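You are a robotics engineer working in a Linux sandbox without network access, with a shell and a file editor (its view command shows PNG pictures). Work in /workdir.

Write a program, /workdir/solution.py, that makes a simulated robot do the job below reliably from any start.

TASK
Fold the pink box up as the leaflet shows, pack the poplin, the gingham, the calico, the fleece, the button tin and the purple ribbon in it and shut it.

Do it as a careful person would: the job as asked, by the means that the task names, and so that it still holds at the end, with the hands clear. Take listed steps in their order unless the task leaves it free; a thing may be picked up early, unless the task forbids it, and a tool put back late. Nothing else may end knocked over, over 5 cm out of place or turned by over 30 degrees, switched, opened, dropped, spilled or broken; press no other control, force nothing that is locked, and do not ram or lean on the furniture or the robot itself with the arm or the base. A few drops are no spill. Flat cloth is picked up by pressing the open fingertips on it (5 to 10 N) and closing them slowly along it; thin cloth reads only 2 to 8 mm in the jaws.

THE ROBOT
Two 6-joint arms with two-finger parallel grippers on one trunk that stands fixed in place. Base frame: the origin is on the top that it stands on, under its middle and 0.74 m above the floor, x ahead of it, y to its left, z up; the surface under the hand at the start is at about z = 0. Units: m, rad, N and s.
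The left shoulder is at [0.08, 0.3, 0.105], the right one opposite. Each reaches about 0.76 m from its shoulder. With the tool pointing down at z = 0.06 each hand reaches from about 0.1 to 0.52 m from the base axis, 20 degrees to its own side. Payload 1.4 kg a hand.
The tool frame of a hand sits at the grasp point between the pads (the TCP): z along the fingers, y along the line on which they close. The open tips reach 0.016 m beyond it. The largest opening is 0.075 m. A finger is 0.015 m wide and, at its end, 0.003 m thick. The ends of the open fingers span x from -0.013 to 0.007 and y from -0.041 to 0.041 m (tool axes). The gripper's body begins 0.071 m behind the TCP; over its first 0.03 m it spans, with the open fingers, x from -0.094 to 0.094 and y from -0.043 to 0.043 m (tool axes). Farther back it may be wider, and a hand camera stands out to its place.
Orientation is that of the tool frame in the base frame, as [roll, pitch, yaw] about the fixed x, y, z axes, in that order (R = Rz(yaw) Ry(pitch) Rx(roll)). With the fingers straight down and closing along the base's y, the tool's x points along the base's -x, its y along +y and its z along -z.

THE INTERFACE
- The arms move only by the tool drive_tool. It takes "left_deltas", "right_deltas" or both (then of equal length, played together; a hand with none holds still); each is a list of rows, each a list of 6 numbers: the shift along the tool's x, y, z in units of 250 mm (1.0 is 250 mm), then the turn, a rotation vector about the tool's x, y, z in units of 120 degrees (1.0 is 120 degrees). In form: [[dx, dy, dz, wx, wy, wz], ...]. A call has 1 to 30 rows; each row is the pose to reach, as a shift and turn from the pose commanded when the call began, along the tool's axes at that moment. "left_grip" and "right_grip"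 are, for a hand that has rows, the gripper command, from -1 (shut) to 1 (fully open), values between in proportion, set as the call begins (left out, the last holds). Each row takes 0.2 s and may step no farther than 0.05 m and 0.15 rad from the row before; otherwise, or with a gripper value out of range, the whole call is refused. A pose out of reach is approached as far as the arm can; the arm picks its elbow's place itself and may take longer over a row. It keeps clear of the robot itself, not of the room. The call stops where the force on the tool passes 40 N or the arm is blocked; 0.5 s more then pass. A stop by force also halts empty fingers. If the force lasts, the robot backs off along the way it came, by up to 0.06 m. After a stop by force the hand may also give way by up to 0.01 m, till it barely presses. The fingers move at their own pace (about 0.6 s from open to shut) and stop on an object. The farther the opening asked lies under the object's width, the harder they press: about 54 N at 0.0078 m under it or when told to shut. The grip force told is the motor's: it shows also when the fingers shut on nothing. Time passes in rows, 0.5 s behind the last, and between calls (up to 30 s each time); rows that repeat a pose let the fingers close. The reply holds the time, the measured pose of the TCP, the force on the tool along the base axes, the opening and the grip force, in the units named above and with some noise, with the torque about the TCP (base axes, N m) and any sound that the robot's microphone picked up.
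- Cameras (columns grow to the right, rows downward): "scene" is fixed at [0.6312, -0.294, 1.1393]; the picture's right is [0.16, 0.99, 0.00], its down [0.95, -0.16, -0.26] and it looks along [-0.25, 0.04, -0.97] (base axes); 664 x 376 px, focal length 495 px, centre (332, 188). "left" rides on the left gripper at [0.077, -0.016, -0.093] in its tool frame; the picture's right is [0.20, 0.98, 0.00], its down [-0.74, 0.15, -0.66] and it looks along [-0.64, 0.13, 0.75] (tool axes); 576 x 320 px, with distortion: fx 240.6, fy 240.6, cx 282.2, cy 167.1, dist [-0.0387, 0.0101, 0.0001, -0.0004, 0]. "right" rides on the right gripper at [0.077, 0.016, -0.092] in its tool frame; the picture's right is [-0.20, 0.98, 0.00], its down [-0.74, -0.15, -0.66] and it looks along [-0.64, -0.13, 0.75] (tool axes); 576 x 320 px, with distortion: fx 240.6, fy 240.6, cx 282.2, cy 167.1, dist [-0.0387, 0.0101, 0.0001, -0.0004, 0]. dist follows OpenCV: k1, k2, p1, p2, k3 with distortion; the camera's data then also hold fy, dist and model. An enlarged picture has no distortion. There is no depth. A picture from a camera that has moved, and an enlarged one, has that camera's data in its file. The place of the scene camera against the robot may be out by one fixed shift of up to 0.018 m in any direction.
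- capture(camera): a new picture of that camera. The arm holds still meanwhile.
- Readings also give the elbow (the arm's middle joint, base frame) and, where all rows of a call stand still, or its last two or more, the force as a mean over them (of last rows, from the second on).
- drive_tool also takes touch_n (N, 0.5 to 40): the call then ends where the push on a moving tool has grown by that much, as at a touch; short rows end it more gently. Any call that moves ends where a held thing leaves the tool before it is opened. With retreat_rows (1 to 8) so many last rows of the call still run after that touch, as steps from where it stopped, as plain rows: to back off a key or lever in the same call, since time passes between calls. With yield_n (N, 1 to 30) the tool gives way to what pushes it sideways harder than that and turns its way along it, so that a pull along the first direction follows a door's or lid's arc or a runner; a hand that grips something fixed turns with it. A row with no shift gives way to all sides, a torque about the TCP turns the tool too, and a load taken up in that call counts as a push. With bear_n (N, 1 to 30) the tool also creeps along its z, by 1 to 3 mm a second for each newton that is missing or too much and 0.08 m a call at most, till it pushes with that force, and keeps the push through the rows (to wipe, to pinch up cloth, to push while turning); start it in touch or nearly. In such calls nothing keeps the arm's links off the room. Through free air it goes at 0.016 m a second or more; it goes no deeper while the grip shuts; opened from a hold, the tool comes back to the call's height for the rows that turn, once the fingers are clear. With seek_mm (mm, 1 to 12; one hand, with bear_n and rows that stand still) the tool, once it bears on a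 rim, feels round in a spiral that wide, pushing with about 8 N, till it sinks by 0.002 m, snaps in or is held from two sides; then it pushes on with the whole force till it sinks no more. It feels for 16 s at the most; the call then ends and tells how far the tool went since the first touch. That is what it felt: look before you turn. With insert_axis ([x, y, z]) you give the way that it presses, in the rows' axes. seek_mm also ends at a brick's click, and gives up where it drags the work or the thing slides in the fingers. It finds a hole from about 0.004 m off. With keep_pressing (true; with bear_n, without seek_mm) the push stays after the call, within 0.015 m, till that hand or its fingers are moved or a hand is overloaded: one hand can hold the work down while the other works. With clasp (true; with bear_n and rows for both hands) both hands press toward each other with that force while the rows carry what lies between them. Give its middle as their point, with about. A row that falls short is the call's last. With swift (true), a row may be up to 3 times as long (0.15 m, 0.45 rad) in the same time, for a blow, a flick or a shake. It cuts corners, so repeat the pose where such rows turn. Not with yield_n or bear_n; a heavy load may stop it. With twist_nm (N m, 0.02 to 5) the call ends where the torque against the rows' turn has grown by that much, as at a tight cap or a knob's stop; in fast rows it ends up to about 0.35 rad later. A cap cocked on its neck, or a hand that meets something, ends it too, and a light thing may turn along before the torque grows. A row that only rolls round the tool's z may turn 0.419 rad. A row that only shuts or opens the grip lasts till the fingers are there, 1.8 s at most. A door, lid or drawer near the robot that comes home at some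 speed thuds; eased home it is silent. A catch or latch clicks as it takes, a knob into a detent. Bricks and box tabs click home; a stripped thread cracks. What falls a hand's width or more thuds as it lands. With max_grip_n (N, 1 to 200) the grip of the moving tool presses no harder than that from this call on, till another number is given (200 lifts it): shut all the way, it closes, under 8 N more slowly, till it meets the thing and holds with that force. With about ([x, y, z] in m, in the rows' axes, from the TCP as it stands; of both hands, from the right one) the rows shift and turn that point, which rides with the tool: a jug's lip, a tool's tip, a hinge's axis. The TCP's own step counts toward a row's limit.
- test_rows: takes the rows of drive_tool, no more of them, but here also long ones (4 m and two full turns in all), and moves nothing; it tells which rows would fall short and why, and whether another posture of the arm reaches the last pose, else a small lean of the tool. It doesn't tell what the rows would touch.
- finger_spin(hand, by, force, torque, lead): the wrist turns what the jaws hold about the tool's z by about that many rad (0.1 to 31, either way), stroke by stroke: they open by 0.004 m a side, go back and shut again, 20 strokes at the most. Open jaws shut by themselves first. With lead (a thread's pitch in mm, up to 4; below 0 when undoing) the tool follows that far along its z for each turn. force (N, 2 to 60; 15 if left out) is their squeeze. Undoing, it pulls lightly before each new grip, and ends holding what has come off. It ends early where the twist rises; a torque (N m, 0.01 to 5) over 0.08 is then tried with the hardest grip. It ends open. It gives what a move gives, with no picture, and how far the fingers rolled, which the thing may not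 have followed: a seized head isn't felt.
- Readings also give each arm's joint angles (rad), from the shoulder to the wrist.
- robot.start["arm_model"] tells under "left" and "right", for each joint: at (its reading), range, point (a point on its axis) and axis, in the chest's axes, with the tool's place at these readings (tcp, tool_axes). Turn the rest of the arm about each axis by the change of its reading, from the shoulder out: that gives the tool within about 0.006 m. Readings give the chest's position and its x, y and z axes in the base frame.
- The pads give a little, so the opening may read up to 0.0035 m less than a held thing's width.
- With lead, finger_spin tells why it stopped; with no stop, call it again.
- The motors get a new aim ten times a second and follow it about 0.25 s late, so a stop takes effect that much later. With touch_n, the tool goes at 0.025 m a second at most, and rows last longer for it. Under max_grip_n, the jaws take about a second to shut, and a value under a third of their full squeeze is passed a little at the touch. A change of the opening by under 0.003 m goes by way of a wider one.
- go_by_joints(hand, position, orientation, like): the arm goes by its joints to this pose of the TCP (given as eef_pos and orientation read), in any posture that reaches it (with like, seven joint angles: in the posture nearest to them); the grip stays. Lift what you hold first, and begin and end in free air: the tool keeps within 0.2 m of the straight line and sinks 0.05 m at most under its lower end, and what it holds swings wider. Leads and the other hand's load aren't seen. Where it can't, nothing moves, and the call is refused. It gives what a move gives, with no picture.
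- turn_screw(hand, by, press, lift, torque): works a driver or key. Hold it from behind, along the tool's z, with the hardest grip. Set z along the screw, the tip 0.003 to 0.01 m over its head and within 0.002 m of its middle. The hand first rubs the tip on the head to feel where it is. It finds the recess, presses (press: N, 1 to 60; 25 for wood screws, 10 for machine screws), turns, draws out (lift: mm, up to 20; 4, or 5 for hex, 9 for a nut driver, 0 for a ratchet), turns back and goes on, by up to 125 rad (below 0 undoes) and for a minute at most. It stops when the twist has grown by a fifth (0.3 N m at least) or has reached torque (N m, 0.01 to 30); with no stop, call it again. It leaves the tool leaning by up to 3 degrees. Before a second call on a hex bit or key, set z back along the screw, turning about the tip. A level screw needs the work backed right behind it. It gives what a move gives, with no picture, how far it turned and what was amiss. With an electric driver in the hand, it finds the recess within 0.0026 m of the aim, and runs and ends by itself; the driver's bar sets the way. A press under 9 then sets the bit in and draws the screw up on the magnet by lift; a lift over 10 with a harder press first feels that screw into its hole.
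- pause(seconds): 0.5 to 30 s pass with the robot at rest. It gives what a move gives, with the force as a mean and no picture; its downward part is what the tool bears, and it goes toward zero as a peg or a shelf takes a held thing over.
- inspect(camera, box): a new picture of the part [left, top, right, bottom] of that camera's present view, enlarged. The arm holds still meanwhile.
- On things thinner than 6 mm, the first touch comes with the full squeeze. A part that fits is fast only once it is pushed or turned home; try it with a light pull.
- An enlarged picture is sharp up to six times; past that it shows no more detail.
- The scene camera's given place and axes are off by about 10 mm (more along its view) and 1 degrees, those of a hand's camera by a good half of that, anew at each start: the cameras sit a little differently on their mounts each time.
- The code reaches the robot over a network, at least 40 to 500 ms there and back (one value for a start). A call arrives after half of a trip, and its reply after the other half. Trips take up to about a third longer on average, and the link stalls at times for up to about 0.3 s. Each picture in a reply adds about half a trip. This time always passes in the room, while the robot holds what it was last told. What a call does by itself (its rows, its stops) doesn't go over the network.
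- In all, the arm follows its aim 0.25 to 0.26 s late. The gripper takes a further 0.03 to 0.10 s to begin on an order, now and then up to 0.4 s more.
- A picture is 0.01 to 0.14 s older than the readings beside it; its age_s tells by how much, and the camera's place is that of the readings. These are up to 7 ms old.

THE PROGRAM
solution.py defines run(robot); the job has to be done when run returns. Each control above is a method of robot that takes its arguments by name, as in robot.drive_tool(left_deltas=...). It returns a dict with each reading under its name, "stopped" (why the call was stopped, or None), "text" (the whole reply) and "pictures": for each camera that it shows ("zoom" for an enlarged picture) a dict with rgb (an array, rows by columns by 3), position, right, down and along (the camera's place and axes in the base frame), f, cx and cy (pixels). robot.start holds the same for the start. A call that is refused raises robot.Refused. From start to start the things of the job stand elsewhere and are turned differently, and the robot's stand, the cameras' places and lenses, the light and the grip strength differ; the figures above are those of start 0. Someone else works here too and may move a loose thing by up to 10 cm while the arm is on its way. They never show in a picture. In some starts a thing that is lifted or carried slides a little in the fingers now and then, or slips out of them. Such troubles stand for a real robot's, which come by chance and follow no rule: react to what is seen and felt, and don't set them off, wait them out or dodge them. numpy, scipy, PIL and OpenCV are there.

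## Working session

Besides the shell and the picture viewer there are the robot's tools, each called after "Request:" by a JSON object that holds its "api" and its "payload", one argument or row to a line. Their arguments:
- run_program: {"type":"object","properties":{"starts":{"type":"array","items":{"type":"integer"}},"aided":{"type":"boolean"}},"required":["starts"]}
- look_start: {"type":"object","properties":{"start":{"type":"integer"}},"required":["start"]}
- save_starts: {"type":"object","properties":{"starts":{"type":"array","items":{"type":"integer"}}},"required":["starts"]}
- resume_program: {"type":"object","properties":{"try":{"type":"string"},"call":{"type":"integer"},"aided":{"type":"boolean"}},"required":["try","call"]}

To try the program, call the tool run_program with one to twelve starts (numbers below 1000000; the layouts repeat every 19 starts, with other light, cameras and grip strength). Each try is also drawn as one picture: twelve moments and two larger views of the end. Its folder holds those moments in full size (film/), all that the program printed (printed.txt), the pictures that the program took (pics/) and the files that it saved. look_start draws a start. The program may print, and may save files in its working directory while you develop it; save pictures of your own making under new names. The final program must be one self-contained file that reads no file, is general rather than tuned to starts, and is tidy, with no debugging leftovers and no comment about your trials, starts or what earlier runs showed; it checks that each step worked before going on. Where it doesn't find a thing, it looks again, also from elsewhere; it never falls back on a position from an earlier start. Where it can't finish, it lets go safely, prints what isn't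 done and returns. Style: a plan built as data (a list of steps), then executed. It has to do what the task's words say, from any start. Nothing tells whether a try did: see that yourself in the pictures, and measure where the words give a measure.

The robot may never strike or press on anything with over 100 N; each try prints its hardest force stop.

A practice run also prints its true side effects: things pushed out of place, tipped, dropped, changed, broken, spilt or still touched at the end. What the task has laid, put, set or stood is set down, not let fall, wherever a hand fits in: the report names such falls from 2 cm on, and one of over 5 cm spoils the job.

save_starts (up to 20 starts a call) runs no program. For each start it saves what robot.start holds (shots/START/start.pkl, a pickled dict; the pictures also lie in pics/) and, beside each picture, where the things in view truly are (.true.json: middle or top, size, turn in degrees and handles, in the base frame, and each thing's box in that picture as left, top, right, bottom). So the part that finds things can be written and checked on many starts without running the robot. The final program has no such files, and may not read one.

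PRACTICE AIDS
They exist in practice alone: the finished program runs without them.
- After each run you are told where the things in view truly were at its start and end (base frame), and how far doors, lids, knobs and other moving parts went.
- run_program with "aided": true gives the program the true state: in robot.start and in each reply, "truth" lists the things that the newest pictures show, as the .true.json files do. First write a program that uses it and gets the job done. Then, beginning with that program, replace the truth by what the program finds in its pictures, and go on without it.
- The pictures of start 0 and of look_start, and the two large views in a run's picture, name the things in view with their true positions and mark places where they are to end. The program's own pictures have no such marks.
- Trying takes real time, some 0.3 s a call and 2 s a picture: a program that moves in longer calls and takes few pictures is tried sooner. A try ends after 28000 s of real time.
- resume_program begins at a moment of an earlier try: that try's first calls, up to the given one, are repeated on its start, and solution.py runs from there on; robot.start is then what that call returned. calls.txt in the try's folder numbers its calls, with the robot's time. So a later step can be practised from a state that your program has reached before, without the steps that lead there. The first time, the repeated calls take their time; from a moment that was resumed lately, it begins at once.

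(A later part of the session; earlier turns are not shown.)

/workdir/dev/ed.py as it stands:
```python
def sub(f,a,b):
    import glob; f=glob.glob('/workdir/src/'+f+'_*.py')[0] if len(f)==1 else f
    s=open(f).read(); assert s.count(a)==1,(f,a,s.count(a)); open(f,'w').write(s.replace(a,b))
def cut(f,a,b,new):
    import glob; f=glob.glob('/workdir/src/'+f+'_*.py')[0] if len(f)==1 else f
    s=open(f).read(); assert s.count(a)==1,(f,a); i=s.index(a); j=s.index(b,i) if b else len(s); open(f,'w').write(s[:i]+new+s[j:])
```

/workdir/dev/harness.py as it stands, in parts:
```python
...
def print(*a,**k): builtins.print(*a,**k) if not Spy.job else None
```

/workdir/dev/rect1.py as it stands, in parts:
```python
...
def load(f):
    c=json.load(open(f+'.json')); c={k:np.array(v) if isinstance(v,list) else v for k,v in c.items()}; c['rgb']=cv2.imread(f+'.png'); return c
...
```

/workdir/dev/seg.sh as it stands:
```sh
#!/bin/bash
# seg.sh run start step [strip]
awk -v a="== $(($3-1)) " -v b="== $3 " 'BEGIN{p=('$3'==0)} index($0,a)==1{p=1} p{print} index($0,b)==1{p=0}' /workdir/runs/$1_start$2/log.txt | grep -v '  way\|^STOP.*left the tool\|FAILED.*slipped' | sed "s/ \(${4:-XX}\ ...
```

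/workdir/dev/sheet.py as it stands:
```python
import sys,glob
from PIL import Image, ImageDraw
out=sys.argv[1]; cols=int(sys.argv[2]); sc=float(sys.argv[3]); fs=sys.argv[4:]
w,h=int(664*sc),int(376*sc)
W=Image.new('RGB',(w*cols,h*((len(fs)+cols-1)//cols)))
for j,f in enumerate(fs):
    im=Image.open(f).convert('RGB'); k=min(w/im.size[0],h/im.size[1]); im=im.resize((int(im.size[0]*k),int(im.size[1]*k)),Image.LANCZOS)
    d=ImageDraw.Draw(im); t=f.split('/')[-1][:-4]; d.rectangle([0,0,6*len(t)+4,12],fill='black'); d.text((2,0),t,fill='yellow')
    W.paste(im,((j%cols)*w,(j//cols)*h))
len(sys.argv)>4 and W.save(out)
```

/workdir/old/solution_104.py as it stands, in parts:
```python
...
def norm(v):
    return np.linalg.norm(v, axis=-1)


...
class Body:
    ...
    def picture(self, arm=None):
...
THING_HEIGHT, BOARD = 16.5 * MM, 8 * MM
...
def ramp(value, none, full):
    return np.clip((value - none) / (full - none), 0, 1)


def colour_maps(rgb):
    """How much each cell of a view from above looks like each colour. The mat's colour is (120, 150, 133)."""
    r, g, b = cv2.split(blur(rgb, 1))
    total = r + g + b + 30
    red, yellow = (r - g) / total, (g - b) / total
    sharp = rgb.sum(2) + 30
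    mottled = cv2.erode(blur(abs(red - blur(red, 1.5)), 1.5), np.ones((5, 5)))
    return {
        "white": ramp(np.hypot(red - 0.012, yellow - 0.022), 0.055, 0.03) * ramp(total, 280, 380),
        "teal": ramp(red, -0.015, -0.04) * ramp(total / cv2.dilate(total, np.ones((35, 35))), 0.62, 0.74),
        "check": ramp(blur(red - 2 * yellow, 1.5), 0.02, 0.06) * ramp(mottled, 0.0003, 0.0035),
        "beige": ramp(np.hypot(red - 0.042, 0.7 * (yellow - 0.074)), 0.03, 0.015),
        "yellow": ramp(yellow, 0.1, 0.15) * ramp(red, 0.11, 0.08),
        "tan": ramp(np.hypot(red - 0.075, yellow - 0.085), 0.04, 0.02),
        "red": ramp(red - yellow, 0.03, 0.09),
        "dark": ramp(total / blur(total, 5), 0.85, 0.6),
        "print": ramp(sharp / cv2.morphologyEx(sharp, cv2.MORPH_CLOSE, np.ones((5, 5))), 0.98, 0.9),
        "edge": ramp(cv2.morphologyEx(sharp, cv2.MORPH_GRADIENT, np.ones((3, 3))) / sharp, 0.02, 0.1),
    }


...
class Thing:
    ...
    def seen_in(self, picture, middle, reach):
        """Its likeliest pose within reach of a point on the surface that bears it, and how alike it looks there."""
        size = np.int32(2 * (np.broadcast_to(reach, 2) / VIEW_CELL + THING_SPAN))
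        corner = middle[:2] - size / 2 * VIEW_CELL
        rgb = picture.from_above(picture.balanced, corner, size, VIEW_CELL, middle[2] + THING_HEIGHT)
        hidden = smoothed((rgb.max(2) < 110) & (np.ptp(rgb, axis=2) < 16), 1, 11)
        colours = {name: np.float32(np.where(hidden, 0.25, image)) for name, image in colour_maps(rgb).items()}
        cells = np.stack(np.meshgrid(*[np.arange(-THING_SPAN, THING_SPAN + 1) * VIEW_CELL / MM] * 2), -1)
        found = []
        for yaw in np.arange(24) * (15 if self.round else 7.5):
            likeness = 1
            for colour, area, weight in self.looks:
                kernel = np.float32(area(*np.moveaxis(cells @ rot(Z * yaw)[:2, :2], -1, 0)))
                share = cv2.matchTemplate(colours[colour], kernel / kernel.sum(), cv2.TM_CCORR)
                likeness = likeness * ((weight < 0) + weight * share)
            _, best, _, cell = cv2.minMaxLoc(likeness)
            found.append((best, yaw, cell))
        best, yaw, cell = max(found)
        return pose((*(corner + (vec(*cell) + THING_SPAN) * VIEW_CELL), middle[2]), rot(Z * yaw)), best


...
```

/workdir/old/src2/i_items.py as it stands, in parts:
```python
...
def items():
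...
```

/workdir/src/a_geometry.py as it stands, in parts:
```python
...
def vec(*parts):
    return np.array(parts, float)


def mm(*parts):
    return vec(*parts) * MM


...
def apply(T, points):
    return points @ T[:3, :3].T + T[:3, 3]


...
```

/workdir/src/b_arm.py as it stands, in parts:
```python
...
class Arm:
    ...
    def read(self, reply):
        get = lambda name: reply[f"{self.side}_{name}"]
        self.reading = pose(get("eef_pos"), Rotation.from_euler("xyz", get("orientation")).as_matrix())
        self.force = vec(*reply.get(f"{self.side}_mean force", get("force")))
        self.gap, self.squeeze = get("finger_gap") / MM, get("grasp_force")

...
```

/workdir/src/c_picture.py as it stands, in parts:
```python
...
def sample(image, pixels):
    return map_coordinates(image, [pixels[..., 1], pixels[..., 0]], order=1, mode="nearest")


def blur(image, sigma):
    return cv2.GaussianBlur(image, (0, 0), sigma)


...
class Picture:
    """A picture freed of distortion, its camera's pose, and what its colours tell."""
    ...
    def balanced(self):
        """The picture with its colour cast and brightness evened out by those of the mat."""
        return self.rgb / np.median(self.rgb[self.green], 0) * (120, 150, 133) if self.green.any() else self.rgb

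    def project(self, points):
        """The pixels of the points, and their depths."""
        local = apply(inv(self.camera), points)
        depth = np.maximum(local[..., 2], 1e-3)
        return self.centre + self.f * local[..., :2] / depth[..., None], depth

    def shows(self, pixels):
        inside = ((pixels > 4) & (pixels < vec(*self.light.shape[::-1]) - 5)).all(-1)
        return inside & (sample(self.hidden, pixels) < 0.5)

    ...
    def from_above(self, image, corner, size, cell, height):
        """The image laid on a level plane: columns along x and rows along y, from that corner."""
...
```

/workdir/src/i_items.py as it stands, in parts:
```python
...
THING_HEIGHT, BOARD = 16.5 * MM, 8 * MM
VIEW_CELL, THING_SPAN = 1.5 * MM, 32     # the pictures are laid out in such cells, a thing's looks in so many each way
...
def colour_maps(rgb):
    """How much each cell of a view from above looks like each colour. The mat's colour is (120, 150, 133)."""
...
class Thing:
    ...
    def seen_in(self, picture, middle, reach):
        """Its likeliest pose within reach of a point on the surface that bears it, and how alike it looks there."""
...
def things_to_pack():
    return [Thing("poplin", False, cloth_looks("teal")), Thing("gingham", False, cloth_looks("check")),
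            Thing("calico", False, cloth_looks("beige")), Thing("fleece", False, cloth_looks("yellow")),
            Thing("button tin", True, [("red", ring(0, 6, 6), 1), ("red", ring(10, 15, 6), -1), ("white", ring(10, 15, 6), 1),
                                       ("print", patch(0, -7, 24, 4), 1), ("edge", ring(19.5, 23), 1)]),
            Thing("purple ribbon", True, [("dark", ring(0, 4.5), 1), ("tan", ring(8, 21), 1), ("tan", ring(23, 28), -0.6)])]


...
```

View /tmp/a.png

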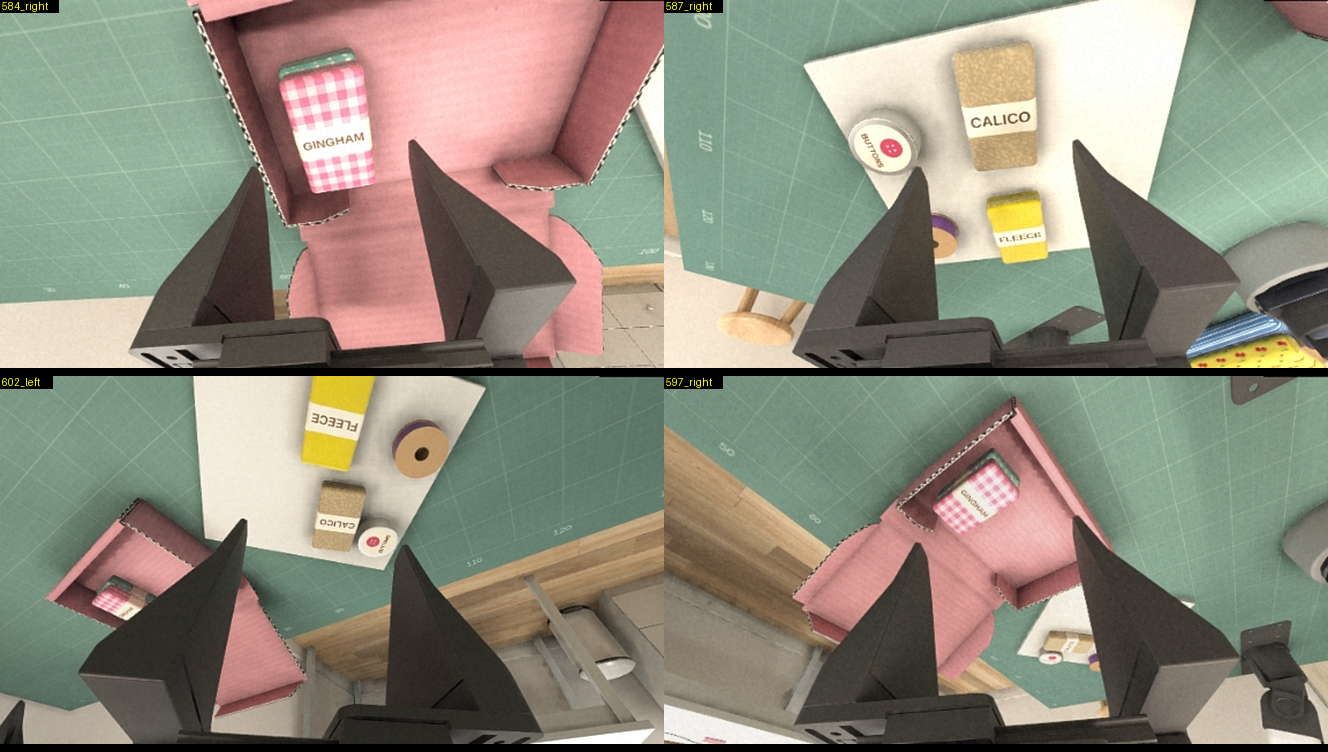

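```bash
cd /workdir && cat dev/load.py | head -20; cat > dev/t31.py <<'E'
exec(open('/workdir/dev/load.py').read())
import json,sys
run,name,x,y,lo,hi=sys.argv[1:7]; th=[t for t in things_to_pack() if name in t.name][0]; mid=vec(float(x),float(y),BOARD)
for f in sorted(glob.glob(f'runs/{run}/pics/*.png')):
    n=int(f.split('/')[-1][:3])
    if 'scene' in f or not int(lo)<=n<=int(hi): continue
    d=json.load(open(f[:-4]+'.json')); d['rgb']=cv2.imread(f)[...,::-1]; p=Picture(d)
    px,dep=p.project(mid[None])
    if not p.shows(px)[0]: continue
    T,l=th.seen_in(p,mid,.04); 
    pts=apply(T,mm(*[(u,v,16.5) for u in (-30,-25,-20,20,25,30) for v in (-12,-6,0,6,12)])); px=p.project(pts)[0]; c=np.median([sample(blur(np.float32(p.balanced[...,k]),1),px) for k in range(3)],1); t=c.sum()+30
    pw=p.project(apply(T,mm(*[(u,v,16.5) for u in (-8,8) for v in (-12,-6,0,6,12)])))[0]; w=np.median([sample(np.float32(p.balanced[...,k]),pw) for k in range(3)],1); tw=w.sum()+30
    print(f.split('/')[-1],'%.2f'%l,'d%.2f'%dep[0],c.round(),'red %.3f yel %.3f'%((c[0]-c[1])/t,(c[1]-c[2])/t),'white %.3f %.3f %.0f'%((w[0]-w[1])/tw,(w[1]-w[2])/tw,tw),np.median(p.rgb[p.green],0).round())
E
python3 dev/t31.py 104_start207 calico .331 .095 520 760
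```

```text
import glob,pickle,json,time,sys
for _f in sorted(glob.glob('/workdir/src/[a-y]_*.py')): exec(compile(open(_f).read(),_f,'exec'))
np.set_printoptions(precision=2,suppress=True,linewidth=200)
527_right.png 0.06 d0.49 [166. 145. 118.] red 0.045 yel 0.059 white 0.023 0.046 534 [128. 154. 138.]
544_right.png 0.05 d0.49 [107.  94.  75.] red 0.042 yel 0.062 white 0.030 0.036 308 [139. 167. 149.]
549_left.png 0.07 d0.28 [155. 143. 108.] red 0.028 yel 0.079 white -0.033 -0.005 548 [192. 215. 181.]
552_left.png 0.26 d0.30 [203. 178. 134.] red 0.046 yel 0.082 white 0.019 0.050 551 [137. 166. 149.]
558_left.png 0.03 d0.39 [62. 60. 50.] red 0.010 yel 0.051 white -0.007 0.040 336 [196. 219. 186.]
561_left.png 0.18 d0.22 [207. 180. 131.] red 0.050 yel 0.089 white -0.002 0.022 685 [137. 166. 148.]
577_left.png 0.13 d0.28 [191. 177. 142.] red 0.025 yel 0.065 white -0.005 0.030 592 [159. 191. 170.]
580_left.png 0.14 d0.26 [205. 195. 152.] red 0.018 yel 0.074 white 0.005 0.044 608 [147. 173. 151.]
584_left.png 0.07 d0.25 [159. 159. 148.] red -0.000 yel 0.022 white 0.013 0.044 399 [185. 207. 174.]
588_left.png 0.18 d0.34 [129. 117.  90.] red 0.034 yel 0.072 white -0.003 0.037 506 [169. 197. 170.]
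603_right.png 0.06 d0.46 [194. 172. 145.] red 0.042 yel 0.049 white 0.021 0.052 608 [143. 172. 153.]
607_left.png 0.06 d0.30 [116. 112.  94.] red 0.011 yel 0.050 white 0.016 0.058 450 [188. 210. 176.]
610_left.png 0.20 d0.36 [188. 170. 129.] red 0.035 yel 0.079 white -0.015 0.016 645 [151. 175. 153.]
613_left.png 0.01 d0.39 [101. 100.  91.] red 0.004 yel 0.029 white -0.006 0.021 520 [175. 195. 164.]
616_left.png 0.12 d0.21 [218. 203. 149.] red 0.024 yel 0.090 white 0.004 0.032 658 [140. 170. 151.]
619_left.png 0.17 d0.24 [209. 179. 131.] red 0.055 yel 0.088 white -0.002 0.027 651 [144. 174. 156.]
624_right.png 0.26 d0.49 [218. 194. 159.] red 0.040 yel 0.058 white 0.003 0.040 697 [130. 156. 139.]
627_right.png 0.14 d0.42 [194. 174. 142.] red 0.037 yel 0.060 white 0.033 0.053 632 [130. 155. 138.]
631_right.png 0.05 d0.49 [154. 135. 110.] red 0.043 yel 0.058 white 0.019 0.048 530 [133. 159. 142.]
636_left.png 0.04 d0.28 [150. 138. 105.] red 0.029 yel 0.078 white -0.024 0.020 494 [202. 227. 191.]
639_left.png 0.25 d0.30 [202. 177. 132.] red 0.048 yel 0.083 white 0.020 0.042 547 [134. 162. 145.]
645_left.png 0.03 d0.39 [63. 61. 51.] red 0.009 yel 0.051 white -0.004 0.040 326 [200. 224. 190.]
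648_left.png 0.16 d0.22 [204. 179. 139.] red 0.047 yel 0.072 white 0.019 0.051 607 [145. 175. 156.]
664_left.png 0.24 d0.28 [201. 178. 139.] red 0.042 yel 0.072 white 0.013 0.041 605 [148. 178. 158.]
667_left.png 0.09 d0.26 [198. 182. 135.] red 0.029 yel 0.086 white -0.007 0.040 607 [154. 182. 159.]
671_left.png 0.07 d0.25 [159. 159. 149.] red 0.000 yel 0.021 white 0.010 0.048 398 [185. 208. 175.]
675_left.png 0.19 d0.34 [133. 119.  89.] red 0.038 yel 0.079 white -0.003 0.019 499 [160. 186. 161.]
689_right.png 0.11 d0.47 [200. 179. 145.] red 0.038 yel 0.061 white 0.028 0.056 620 [138. 166. 148.]
694_left.png 0.04 d0.30 [109. 104.  86.] red 0.016 yel 0.053 white 0.016 0.052 389 [192. 215. 180.]
697_left.png 0.17 d0.35 [187. 170. 128.] red 0.034 yel 0.080 white -0.022 0.009 629 [159. 184. 161.]
700_left.png 0.01 d0.39 [158. 152. 126.] red 0.012 yel 0.057 white -0.018 0.005 546 [182. 204. 171.]
703_left.png 0.33 d0.21 [226. 201. 149.] red 0.040 yel 0.087 white -0.003 0.014 727 [130. 158. 141.]
707_right.png 0.30 d0.13 [225. 189. 136.] red 0.062 yel 0.092 white -0.008 0.043 795 [117. 138. 121.]
712_right.png 0.05 d0.49 [152. 144. 122.] red 0.017 yel 0.049 white 0.032 0.043 651 [128. 154. 138.]
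716_right.png 0.52 d0.15 [187. 161. 122.] red 0.051 yel 0.078 white -0.027 0.005 790 [127. 146. 123.]
735_right.png 0.06 d0.24 [82. 76. 69.] red 0.023 yel 0.030 white 0.014 0.025 249 [118. 139. 121.]
752_right.png 0.64 d0.17 [267. 230. 171.] red 0.052 yel 0.085 white -0.023 0.013 934 [105. 121. 103.]
```

```bash
cd /workdir && P=runs/104_start207/pics; python3 dev/sheet.py /tmp/a.png 3 0.75 $P/552_left.png $P/561_left.png $P/577_left.png $P/616_left.png $P/619_left.png $P/707_right.png; ls runs/*/see_*cal.pkl | wc -l; ls dev
```

```text
251
cal1.pkl
clash.py
dry.py
ed.py
fitk.py
harness.py
it0.py
it1.py
it2.py
it3.py
it4.py
it5.py
itdata.py
l2.sh
l3.sh
last.sh
lg.sh
lib0.py
lib1.py
load.py
mk.sh
off.py
rect1.py
seg.sh
sheet.py
st.py
st.sh
t1.py
t10.py
t11.py
t13.py
t14.py
t15.py
t16.py
t17.py
t18.py
t19.py
t2.py
t20.py
t21.py
t22.py
t23.py
t24.py
t25.py
t26.py
t27.py
t28.py
t29.py
t3.py
t30.py
t31.py
t4.py
t5.py
t6.py
t7.py
t8.py
t9.py
top.py
x.py
x_none.py
```

View /tmp/a.png

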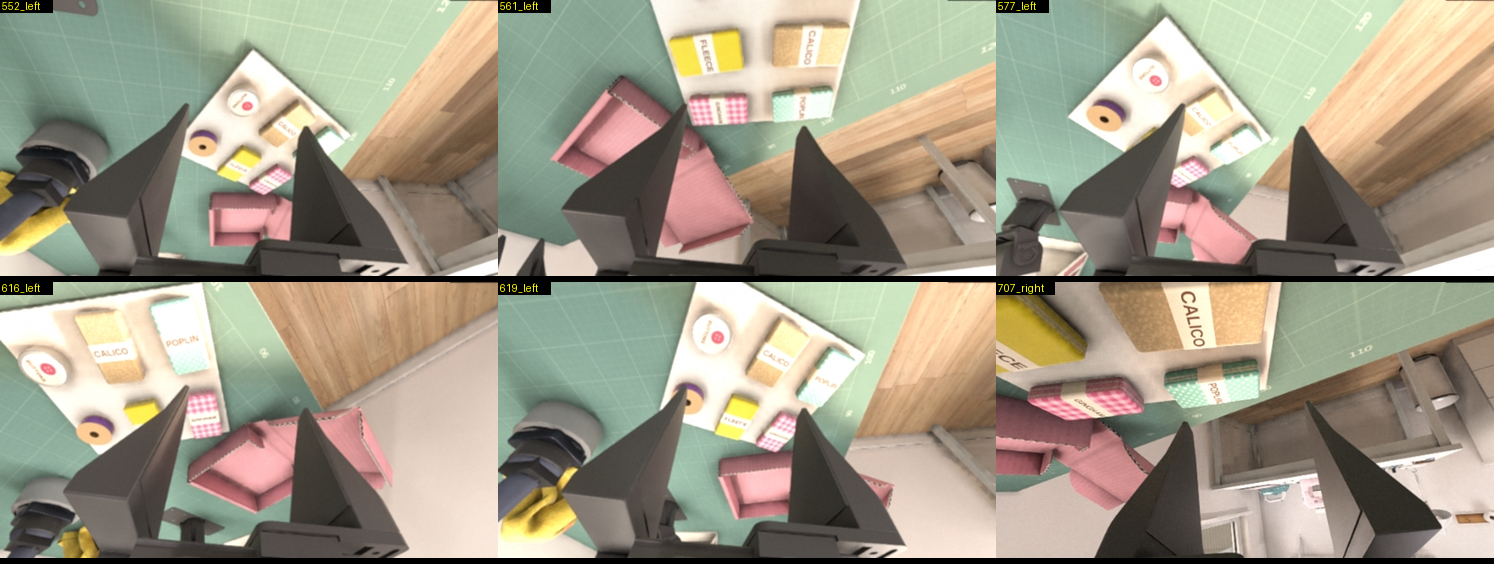

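```bash
cd /workdir && cat dev/itdata.py dev/it5.py; cat > dev/t32.py <<'E'
exec(open('/workdir/dev/load.py').read())
rows=[]
for n in ('552_left','561_left','577_left','616_left','619_left','707_right'):
    f=f'runs/104_start207/pics/{n}.png'; d=json.load(open(f[:-4]+'.json')); d['rgb']=cv2.imread(f)[...,::-1]; p=Picture(d)
    rgb=p.from_above(p.balanced,vec(.25,-.03),np.int32([140,140]),VIEW_CELL,.0245); raw=p.from_above(p.rgb,vec(.25,-.03),np.int32([140,140]),VIEW_CELL,.0245); m=colour_maps(rgb)
    print(n,np.percentile(p.rgb.reshape(-1,3),99.5,axis=0))
    rows.append(np.hstack([raw[...,::-1],255*(raw[...,::-1]>245)]+[np.dstack([255*m[k]]*3) for k in ('white','beige','teal')]))
cv2.imwrite('/tmp/a.png',cv2.resize(np.vstack(rows).clip(0,255).astype(np.uint8),None,fx=1.3,fy=1.3))
E
python3 dev/t32.py
```

```text
G=['poplin','gingham','calico','fleece','button tin','purple ribbon']
def cases():
    for d in sorted(glob.glob('/workdir/shots/*'),key=lambda d:int(d.split('/')[-1])):
        st=pickle.load(open(d+'/start.pkl','rb'))
        for c in ('scene','left','right'):
            t=json.load(open(f'{d}/pics/000_{c}.true.json')); t=t if isinstance(t,list) else t['things']
            t={x['name']:x for x in t}
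            if c=='scene': yield d.split('/')[-1]+c[0],Picture(st['pictures'][c]),t
    for f in sorted(glob.glob('/workdir/runs/*/survey.pkl')):
        pics,truth,T=pickle.load(open(f,'rb'))
        for i,(tag,p) in enumerate(pics): yield f.split('start')[1].split('/')[0]+tag[0]+str(i),Picture(p),truth
exec(open('/workdir/dev/load.py').read())
for f in sorted(glob.glob('/workdir/runs/%s/see_*_%s.pkl'%tuple(sys.argv[1:3]))):
    n,p,m,reach,T,l,t=pickle.load(open(f,'rb')); it=[x for x in things_to_pack() if x.name==n][0]
    T2,l2=it.seen_in(Picture(p),m,reach); print(f[14:],'%.2f -> %.2f d%.0f'%(l,l2,apart(T,T2)[0]*1e3))
552_left [255.   255.   254.22]
561_left [255.   254.57 248.08]
577_left [255. 255. 255.]
616_left [255. 255. 255.]
619_left [255. 255. 255.]
707_right [255.   254.63 244.25]
```

View /tmp/a.png

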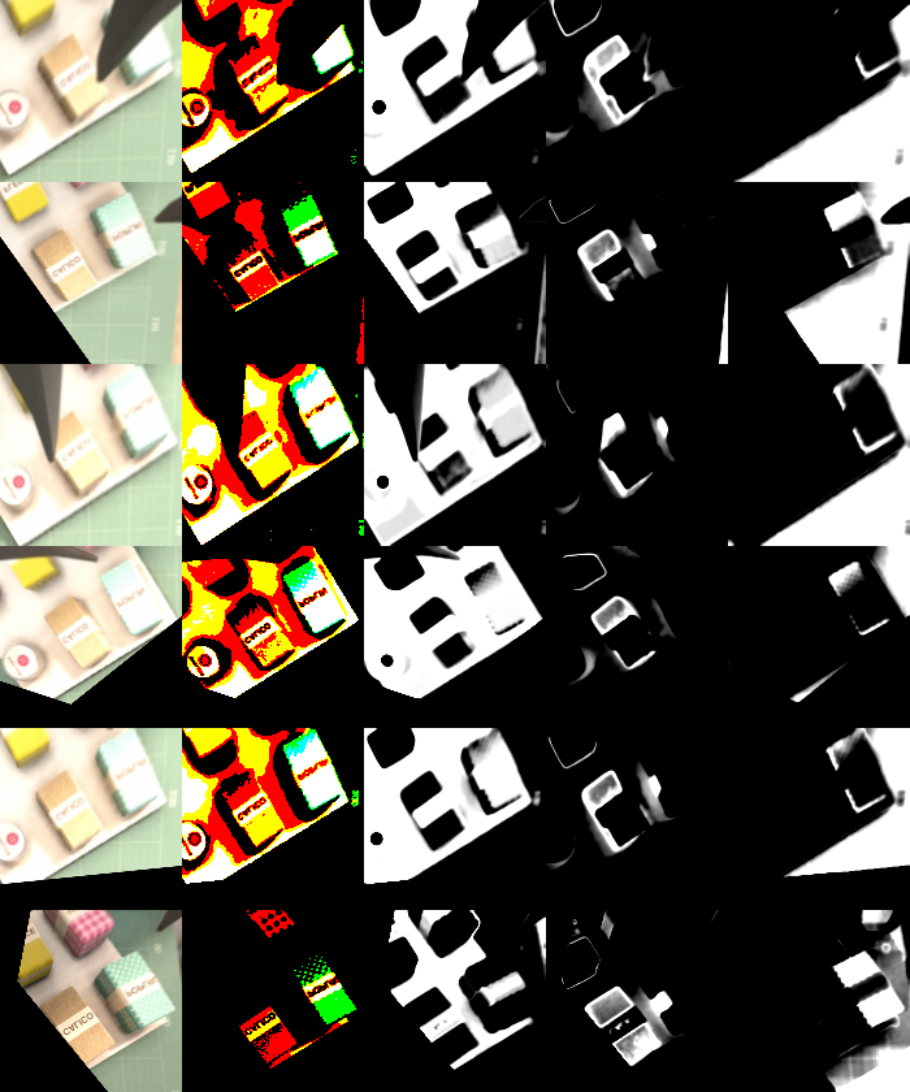

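```bash
cd /workdir && cat > /tmp/e.py <<'E'
exec(open('dev/ed.py').read())
sub('i','''def colour_maps(rgb):
    """How much each cell of a view from above looks like each colour. The mat's colour is (120, 150, 133)."""
''','''def colour_maps(rgb, glare):
    """How much each cell of a view from above looks like each colour. The mat's colour is (120, 150, 133).

    Where there is glare, the camera has cut the red off, so a cell may be redder than it looks.
    """
''')
sub('i','''    sharp = rgb.sum(2) + 30
''','''    red_beyond = lambda due: np.clip(due, red, red + 0.04 * glare) - due
    sharp = rgb.sum(2) + 30
''')
sub('i','''ramp(np.hypot(red - 0.042, 0.7 * (yellow - 0.074)), 0.03, 0.015)''','''ramp(np.hypot(red_beyond(0.045), 0.7 * (yellow - 0.078)), 0.032, 0.018)''')
sub('i','''np.hypot(red - 0.075, yellow - 0.085)''','''np.hypot(red_beyond(0.075), yellow - 0.085)''')
sub('i','''        rgb = picture.from_above(picture.balanced, corner, size, VIEW_CELL, middle[2] + THING_HEIGHT)
''','''        rgb, glare = (picture.from_above(image, corner, size, VIEW_CELL, middle[2] + THING_HEIGHT)
                      for image in (picture.balanced, picture.rgb[..., 0] > 247))
''')
sub('i','colour_maps(rgb).items()','colour_maps(rgb, glare).items()')
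E
python3 /tmp/e.py; cat > dev/t33.py <<'E'
exec(open('/workdir/dev/load.py').read())
from multiprocessing import Pool
cv2.setNumThreads(1)
ns={}; exec(open('old/solution_104.py').read(),ns)
def one(f):
    n,p,m,reach,T,l,t=pickle.load(open(f,'rb'))
    if not t: return None
    o=[]
    for g in (ns,globals()):
        it=[x for x in g['things_to_pack']() if x.name==n][0]; T2,l2=it.seen_in(g['Picture'](p),m,reach); o+=[l2,1e3*norm(T2[:2,3]-t['centre'][:2])]
    return f[5:],*o
for k in ('cal','pur'):
    r=[x for x in Pool(2).map(one,sorted(glob.glob(f'runs/*/see_*_{k}.pkl'))) if x]; a=np.array([x[1:] for x in r])
    for j in (0,2):
        ok=a[:,j+1]<25; print(k,'old new'.split()[j//2],'true',ok.sum(),np.percentile(a[ok,j],(2,10,25,50,90)),'false',np.sort(a[~ok,j])[-8:])
    print([(x[0],round(x[3],2),round(x[4])) for x in r if x[4]>=25 and x[3]>.15])
E
time python3 dev/t33.py; python3 dev/t31.py 104_start207 calico .331 .095 520 760 | cut -c1-19 | tr '\n' ' '
```

```text
cal old true 212 [0.12 0.51 0.69 0.78 0.89] false [0.14 0.14 0.15 0.18 0.18 0.21 0.21 0.28]
cal new true 212 [0.19 0.64 0.73 0.82 0.9 ] false [0.16 0.16 0.17 0.19 0.2  0.2  0.22 0.25]
[('095_start47/see_0684_cal.pkl', 0.2, 454), ('095_start51/see_0625_cal.pkl', 0.25, 485), ('095_start51/see_0631_cal.pkl', 0.22, 314), ('096_start47/see_0570_cal.pkl', 0.17, 53), ('101_start47/see_0577_cal.pkl', 0.16, 47), ('101_start47/see_0580_cal.pkl', 0.16, 453), ('102_start121/see_0593_cal.pkl', 0.19, 232), ('102_start47/see_0587_cal.pkl', 0.16, 53), ('103_start47/see_0568_cal.pkl', 0.16, 47), ('103_start47/see_0571_cal.pkl', 0.2, 424)]
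pur old true 185 [0.15 0.86 0.93 0.97 0.99] false [0.14 0.14 0.14 0.14 0.16 0.16 0.25 0.88]
pur new true 185 [0.15 0.88 0.93 0.97 0.99] false [0.2  0.2  0.22 0.22 0.22 0.25 0.34 0.88]
[('095_start38/see_0590_pur.pkl', 0.2, 99), ('095_start39/see_0577_pur.pkl', 0.15, 102), ('095_start47/see_0684_pur.pkl', 0.34, 446), ('096_start47/see_0573_pur.pkl', 0.22, 446), ('096_start92/see_0698_pur.pkl', 0.88, 26), ('101_start115/see_0524_pur.pkl', 0.16, 93), ('101_start115/see_0530_pur.pkl', 0.25, 385), ('101_start47/see_0580_pur.pkl', 0.22, 442), ('101_start57/see_0571_pur.pkl', 0.2, 94), ('103_start47/see_0571_pur.pkl', 0.22, 442)]
527_right.png 0.16  544_right.png 0.18  549_left.png 0.13 d 552_left.png 0.61 d 558_left.png 0.03 d 561_left.png 0.79 d 577_left.png 0.50 d 580_left.png 0.78 d 584_left.png 0.16 d 588_left.png 0.18 d 603_right.png 0.15  607_left.png 0.09 d 610_left.png 0.64 d 613_left.png 0.02 d 616_left.png 0.74 d 619_left.png 0.67 d 624_right.png 0.50  627_right.png 0.26  631_right.png 0.13  636_left.png 0.05 d 639_left.png 0.62 d 645_left.png 0.03 d 648_left.png 0.78 d 664_left.png 0.58 d 667_left.png 0.63 d 671_left.png 0.15 d 675_left.png 0.19 d 689_right.png 0.16  694_left.png 0.08 d 697_left.png 0.33 d 700_left.png 0.02 d 703_left.png 0.78 d 707_right.png 0.66  712_right.png 0.13  716_right.png 0.52  735_right.png 0.06  752_right.png 0.70  
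real	0m51.187s
user	1m36.328s
sys	0m1.886s
```

```bash
cd /workdir && for s in 132 111 134; do echo "-- $s"; dev/seg.sh 103 $s 12 'LS\|RS\|FW\|WT\|IW\|LFE\|RFE' | cut -c1-150; done
```

```text
-- 132
== 11 turn the right back ear in call 416 t 774.6
  chk 420 0.89 d3/0.1 E[378 -330 149.9] | T[390 -334 150.0 0] LBE-17 RBE89
   . 421 pinch r tip (-113 101 18) lag (-1 -3 2) F (-3 -1 0) gap 23.4/0.0 T[390 -334 150.0 0] LBE-17 RBE89
   . 422 pinch r tip (-113 102 18) lag (-1 -1 2) F (-0 -0 1) gap 2.1/56.8 T[391 -335 150.0 1] LBE-16 RBE89
   . 424 pinch r tip (-77 32 20) lag (6 -6 12) F (-0 0 6) gap 2.1/57.0 T[409 -313 139.0 3] LBE138
   . 426 pinch r tip (-68 62 20) lag (-2 -3 1) F (3 1 -1) gap 2.1/57.5 T[400 -325 147.0 1] LBE91 RBE89
   . 427 grip r tip (-68 63 20) lag (-3 -2 1) F (-1 -0 0) gap 22.0/0.0 T[400 -325 146.0 0] LBE82 RBE89
   . 428 pinch r tip (-66 65 56) lag (2 0 -2) F (4 -0 -1) gap 22.0/0.1 T[400 -325 146.0 0] LBE82 RBE89
 fit 432 0.92 d13/3.5 E[387 -318 146.4] LBE84 | T[400 -325 146.0 0] RBE89
== 12 turn the left back ear in call 433 t 815.0
-- 111
== 11 turn the right back ear in call 417 t 733.9
  chk 421 0.79 d2/0.2 E[377 -329 148.7] | T[387 -334 150.0 0] LBE-16 RBE90
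   . 422 pinch r tip (-113 103 18) lag (-2 -1 2) F (-1 0 1) gap 24.5/0.0 T[387 -334 150.0 0] LBE-16 RBE90
   . 423 pinch r tip (-113 103 17) lag (-1 -1 1) F (1 0 0) gap 2.1/59.0 T[388 -335 150.0 2] LBE-15 RBE90
   . 425 pinch r tip (-78 33 19) lag (6 -5 12) F (2 1 3) gap 2.1/59.2 T[398 -319 143.0 4] LBE142
   . 427 pinch r tip (-70 63 19) lag (-4 -2 1) F (1 -1 -0) gap 2.1/59.1 T[391 -332 150.0 2] LBE95 RBE90
   . 428 grip r tip (-68 64 17) lag (-2 -1 -1) F (-1 -0 -0) gap 22.0/0.0 T[391 -332 150.0 0] LBE84 RBE90
   . 429 pinch r tip (-67 66 53) lag (0 1 -5) F (1 0 -1) gap 22.0/0.1 T[391 -332 150.0 0] LBE84 RBE90
 fit 433 0.85 d4/0.7 E[380 -324 149.6] LBE86 | T[391 -332 150.0 0] RBE90
== 12 turn the left back ear in call 434 t 774.5
-- 134
== 11 turn the right back ear in call 398 t 770.5
  chk 402 0.87 d1/0.4 E[384 -330 148.2] | T[383 -334 148.0 0] LBE-13 RBE90
   . 403 pinch r tip (-111 105 18) lag (-1 0 2) F (0 -0 0) gap 24.6/0.1 T[383 -334 148.0 0] LBE-13 RBE90
   . 404 pinch r tip (-112 104 17) lag (-2 -0 1) F (0 -0 0) gap 2.0/53.5 T[387 -335 148.0 1] LBE-12 RBE90
   . 406 pinch r tip (-88 33 19) lag (-8 -3 10) F (0 1 4) gap 2.0/54.0 T[389 -333 149.0 1] LBE151
   . 408 pinch r tip (-71 62 19) lag (-6 -3 1) F (-2 -1 1) gap 2.0/54.2 T[388 -332 149.0 1] LBE96 RBE90
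   . 409 grip r tip (-69 62 18) lag (-3 -3 0) F (-1 -1 0) gap 21.8/0.1 T[388 -333 149.0 0] LBE90 RBE90
   . 410 pinch r tip (-68 64 55) lag (0 -1 -3) F (-0 -1 -1) gap 21.8/0.0 T[388 -333 149.0 0] LBE90 RBE90
 fit 414 0.95 d5/0.5 E[388 -328 149.2] LBE89 | T[388 -333 149.0 0] RBE90
== 12 turn the left back ear in call 415 t 810.9
```

```bash
cd /workdir && python3 dev/t31.py 104_start207 poplin .399 .056 520 740 | cut -c1-19 | sed 's/.png//; s/ d$//' | tr '\n' ' '; echo; for s in 203 209 210; do ls runs/104_start$s/pics | grep png | tail -44 | sed 's/.png//' | tr '\n' ' '; echo; ls runs/104_start$s/film | tail -3| tr '\n' ' '; echo; done
```

```text
527_right 0.44  544_right 0.26  549_left 0.28 552_left 0.17 555_left 0.30 561_left 0.28 569_right 0.43  573_right 0.42  577_left 0.17 580_left 0.23 584_left 0.27 588_left 0.27 591_left 0.24 603_right 0.23  607_left 0.37 613_left 0.40 616_left 0.18 619_left 0.21 624_right 0.31  627_right 0.50  631_right 0.32  636_left 0.23 639_left 0.17 642_left 0.25 648_left 0.24 651_left 0.24 656_right 0.21  659_right 0.38  664_left 0.18 667_left 0.22 671_left 0.27 675_left 0.29 678_left 0.30 689_right 0.28  694_left 0.44 700_left 0.25 703_left 0.28 707_right 0.74  712_right 0.40  716_right 0.36  735_right 0.16  
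769_right 770_scene 773_right 774_scene 778_left 779_scene 788_left 789_scene 804_right 805_scene 809_right 810_scene 814_right 815_scene 818_right 819_scene 822_right 823_scene 832_right 833_scene 836_right 837_scene 841_right 842_scene 846_right 847_scene 850_right 851_scene 855_left 856_scene 864_left 865_scene 879_right 880_scene 884_right 885_scene 902_right 903_scene 906_right 907_scene 911_right 912_scene 929_right 930_scene 
09_1662s.png 10_1751s.png 11_1823s.png 
685_scene 691_right 694_right 703_right 704_scene 710_right 713_right 714_scene 717_right 718_scene 722_left 723_scene 732_left 733_scene 750_right 751_scene 755_right 756_scene 760_right 761_scene 764_right 765_scene 768_right 769_scene 778_right 779_scene 782_right 783_scene 787_right 788_scene 792_right 793_scene 796_right 797_scene 801_left 802_scene 810_left 811_scene 826_right 827_scene 830_right 831_scene 847_right 848_scene 
09_1474s.png 10_1574s.png 11_1624s.png 
575_right 584_right 585_scene 591_right 594_right 605_right 606_scene 612_right 615_right 625_right 626_scene 632_right 635_right 644_right 645_scene 651_right 654_right 664_right 665_scene 671_right 674_right 675_scene 678_right 679_scene 683_left 684_scene 693_left 694_scene 708_right 709_scene 713_right 714_scene 718_right 719_scene 723_right 724_scene 741_right 742_scene 745_right 746_scene 750_right 751_scene 767_right 768_scene 
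09_1410s.png 10_1493s.png 11_1555s.png 
```

```bash
cd /workdir && A=runs/104_start203/pics; B=runs/104_start209/pics; C=runs/104_start210/pics; python3 dev/sheet.py /tmp/a.png 3 0.8 $A/769_right.png $A/788_left.png $A/804_right.png $B/713_right.png $B/732_left.png $B/750_right.png $C/674_right.png $C/693_left.png $C/708_right.png $C/741_right.png $C/767_right.png $A/902_right.png
```

```text
(no output)
```

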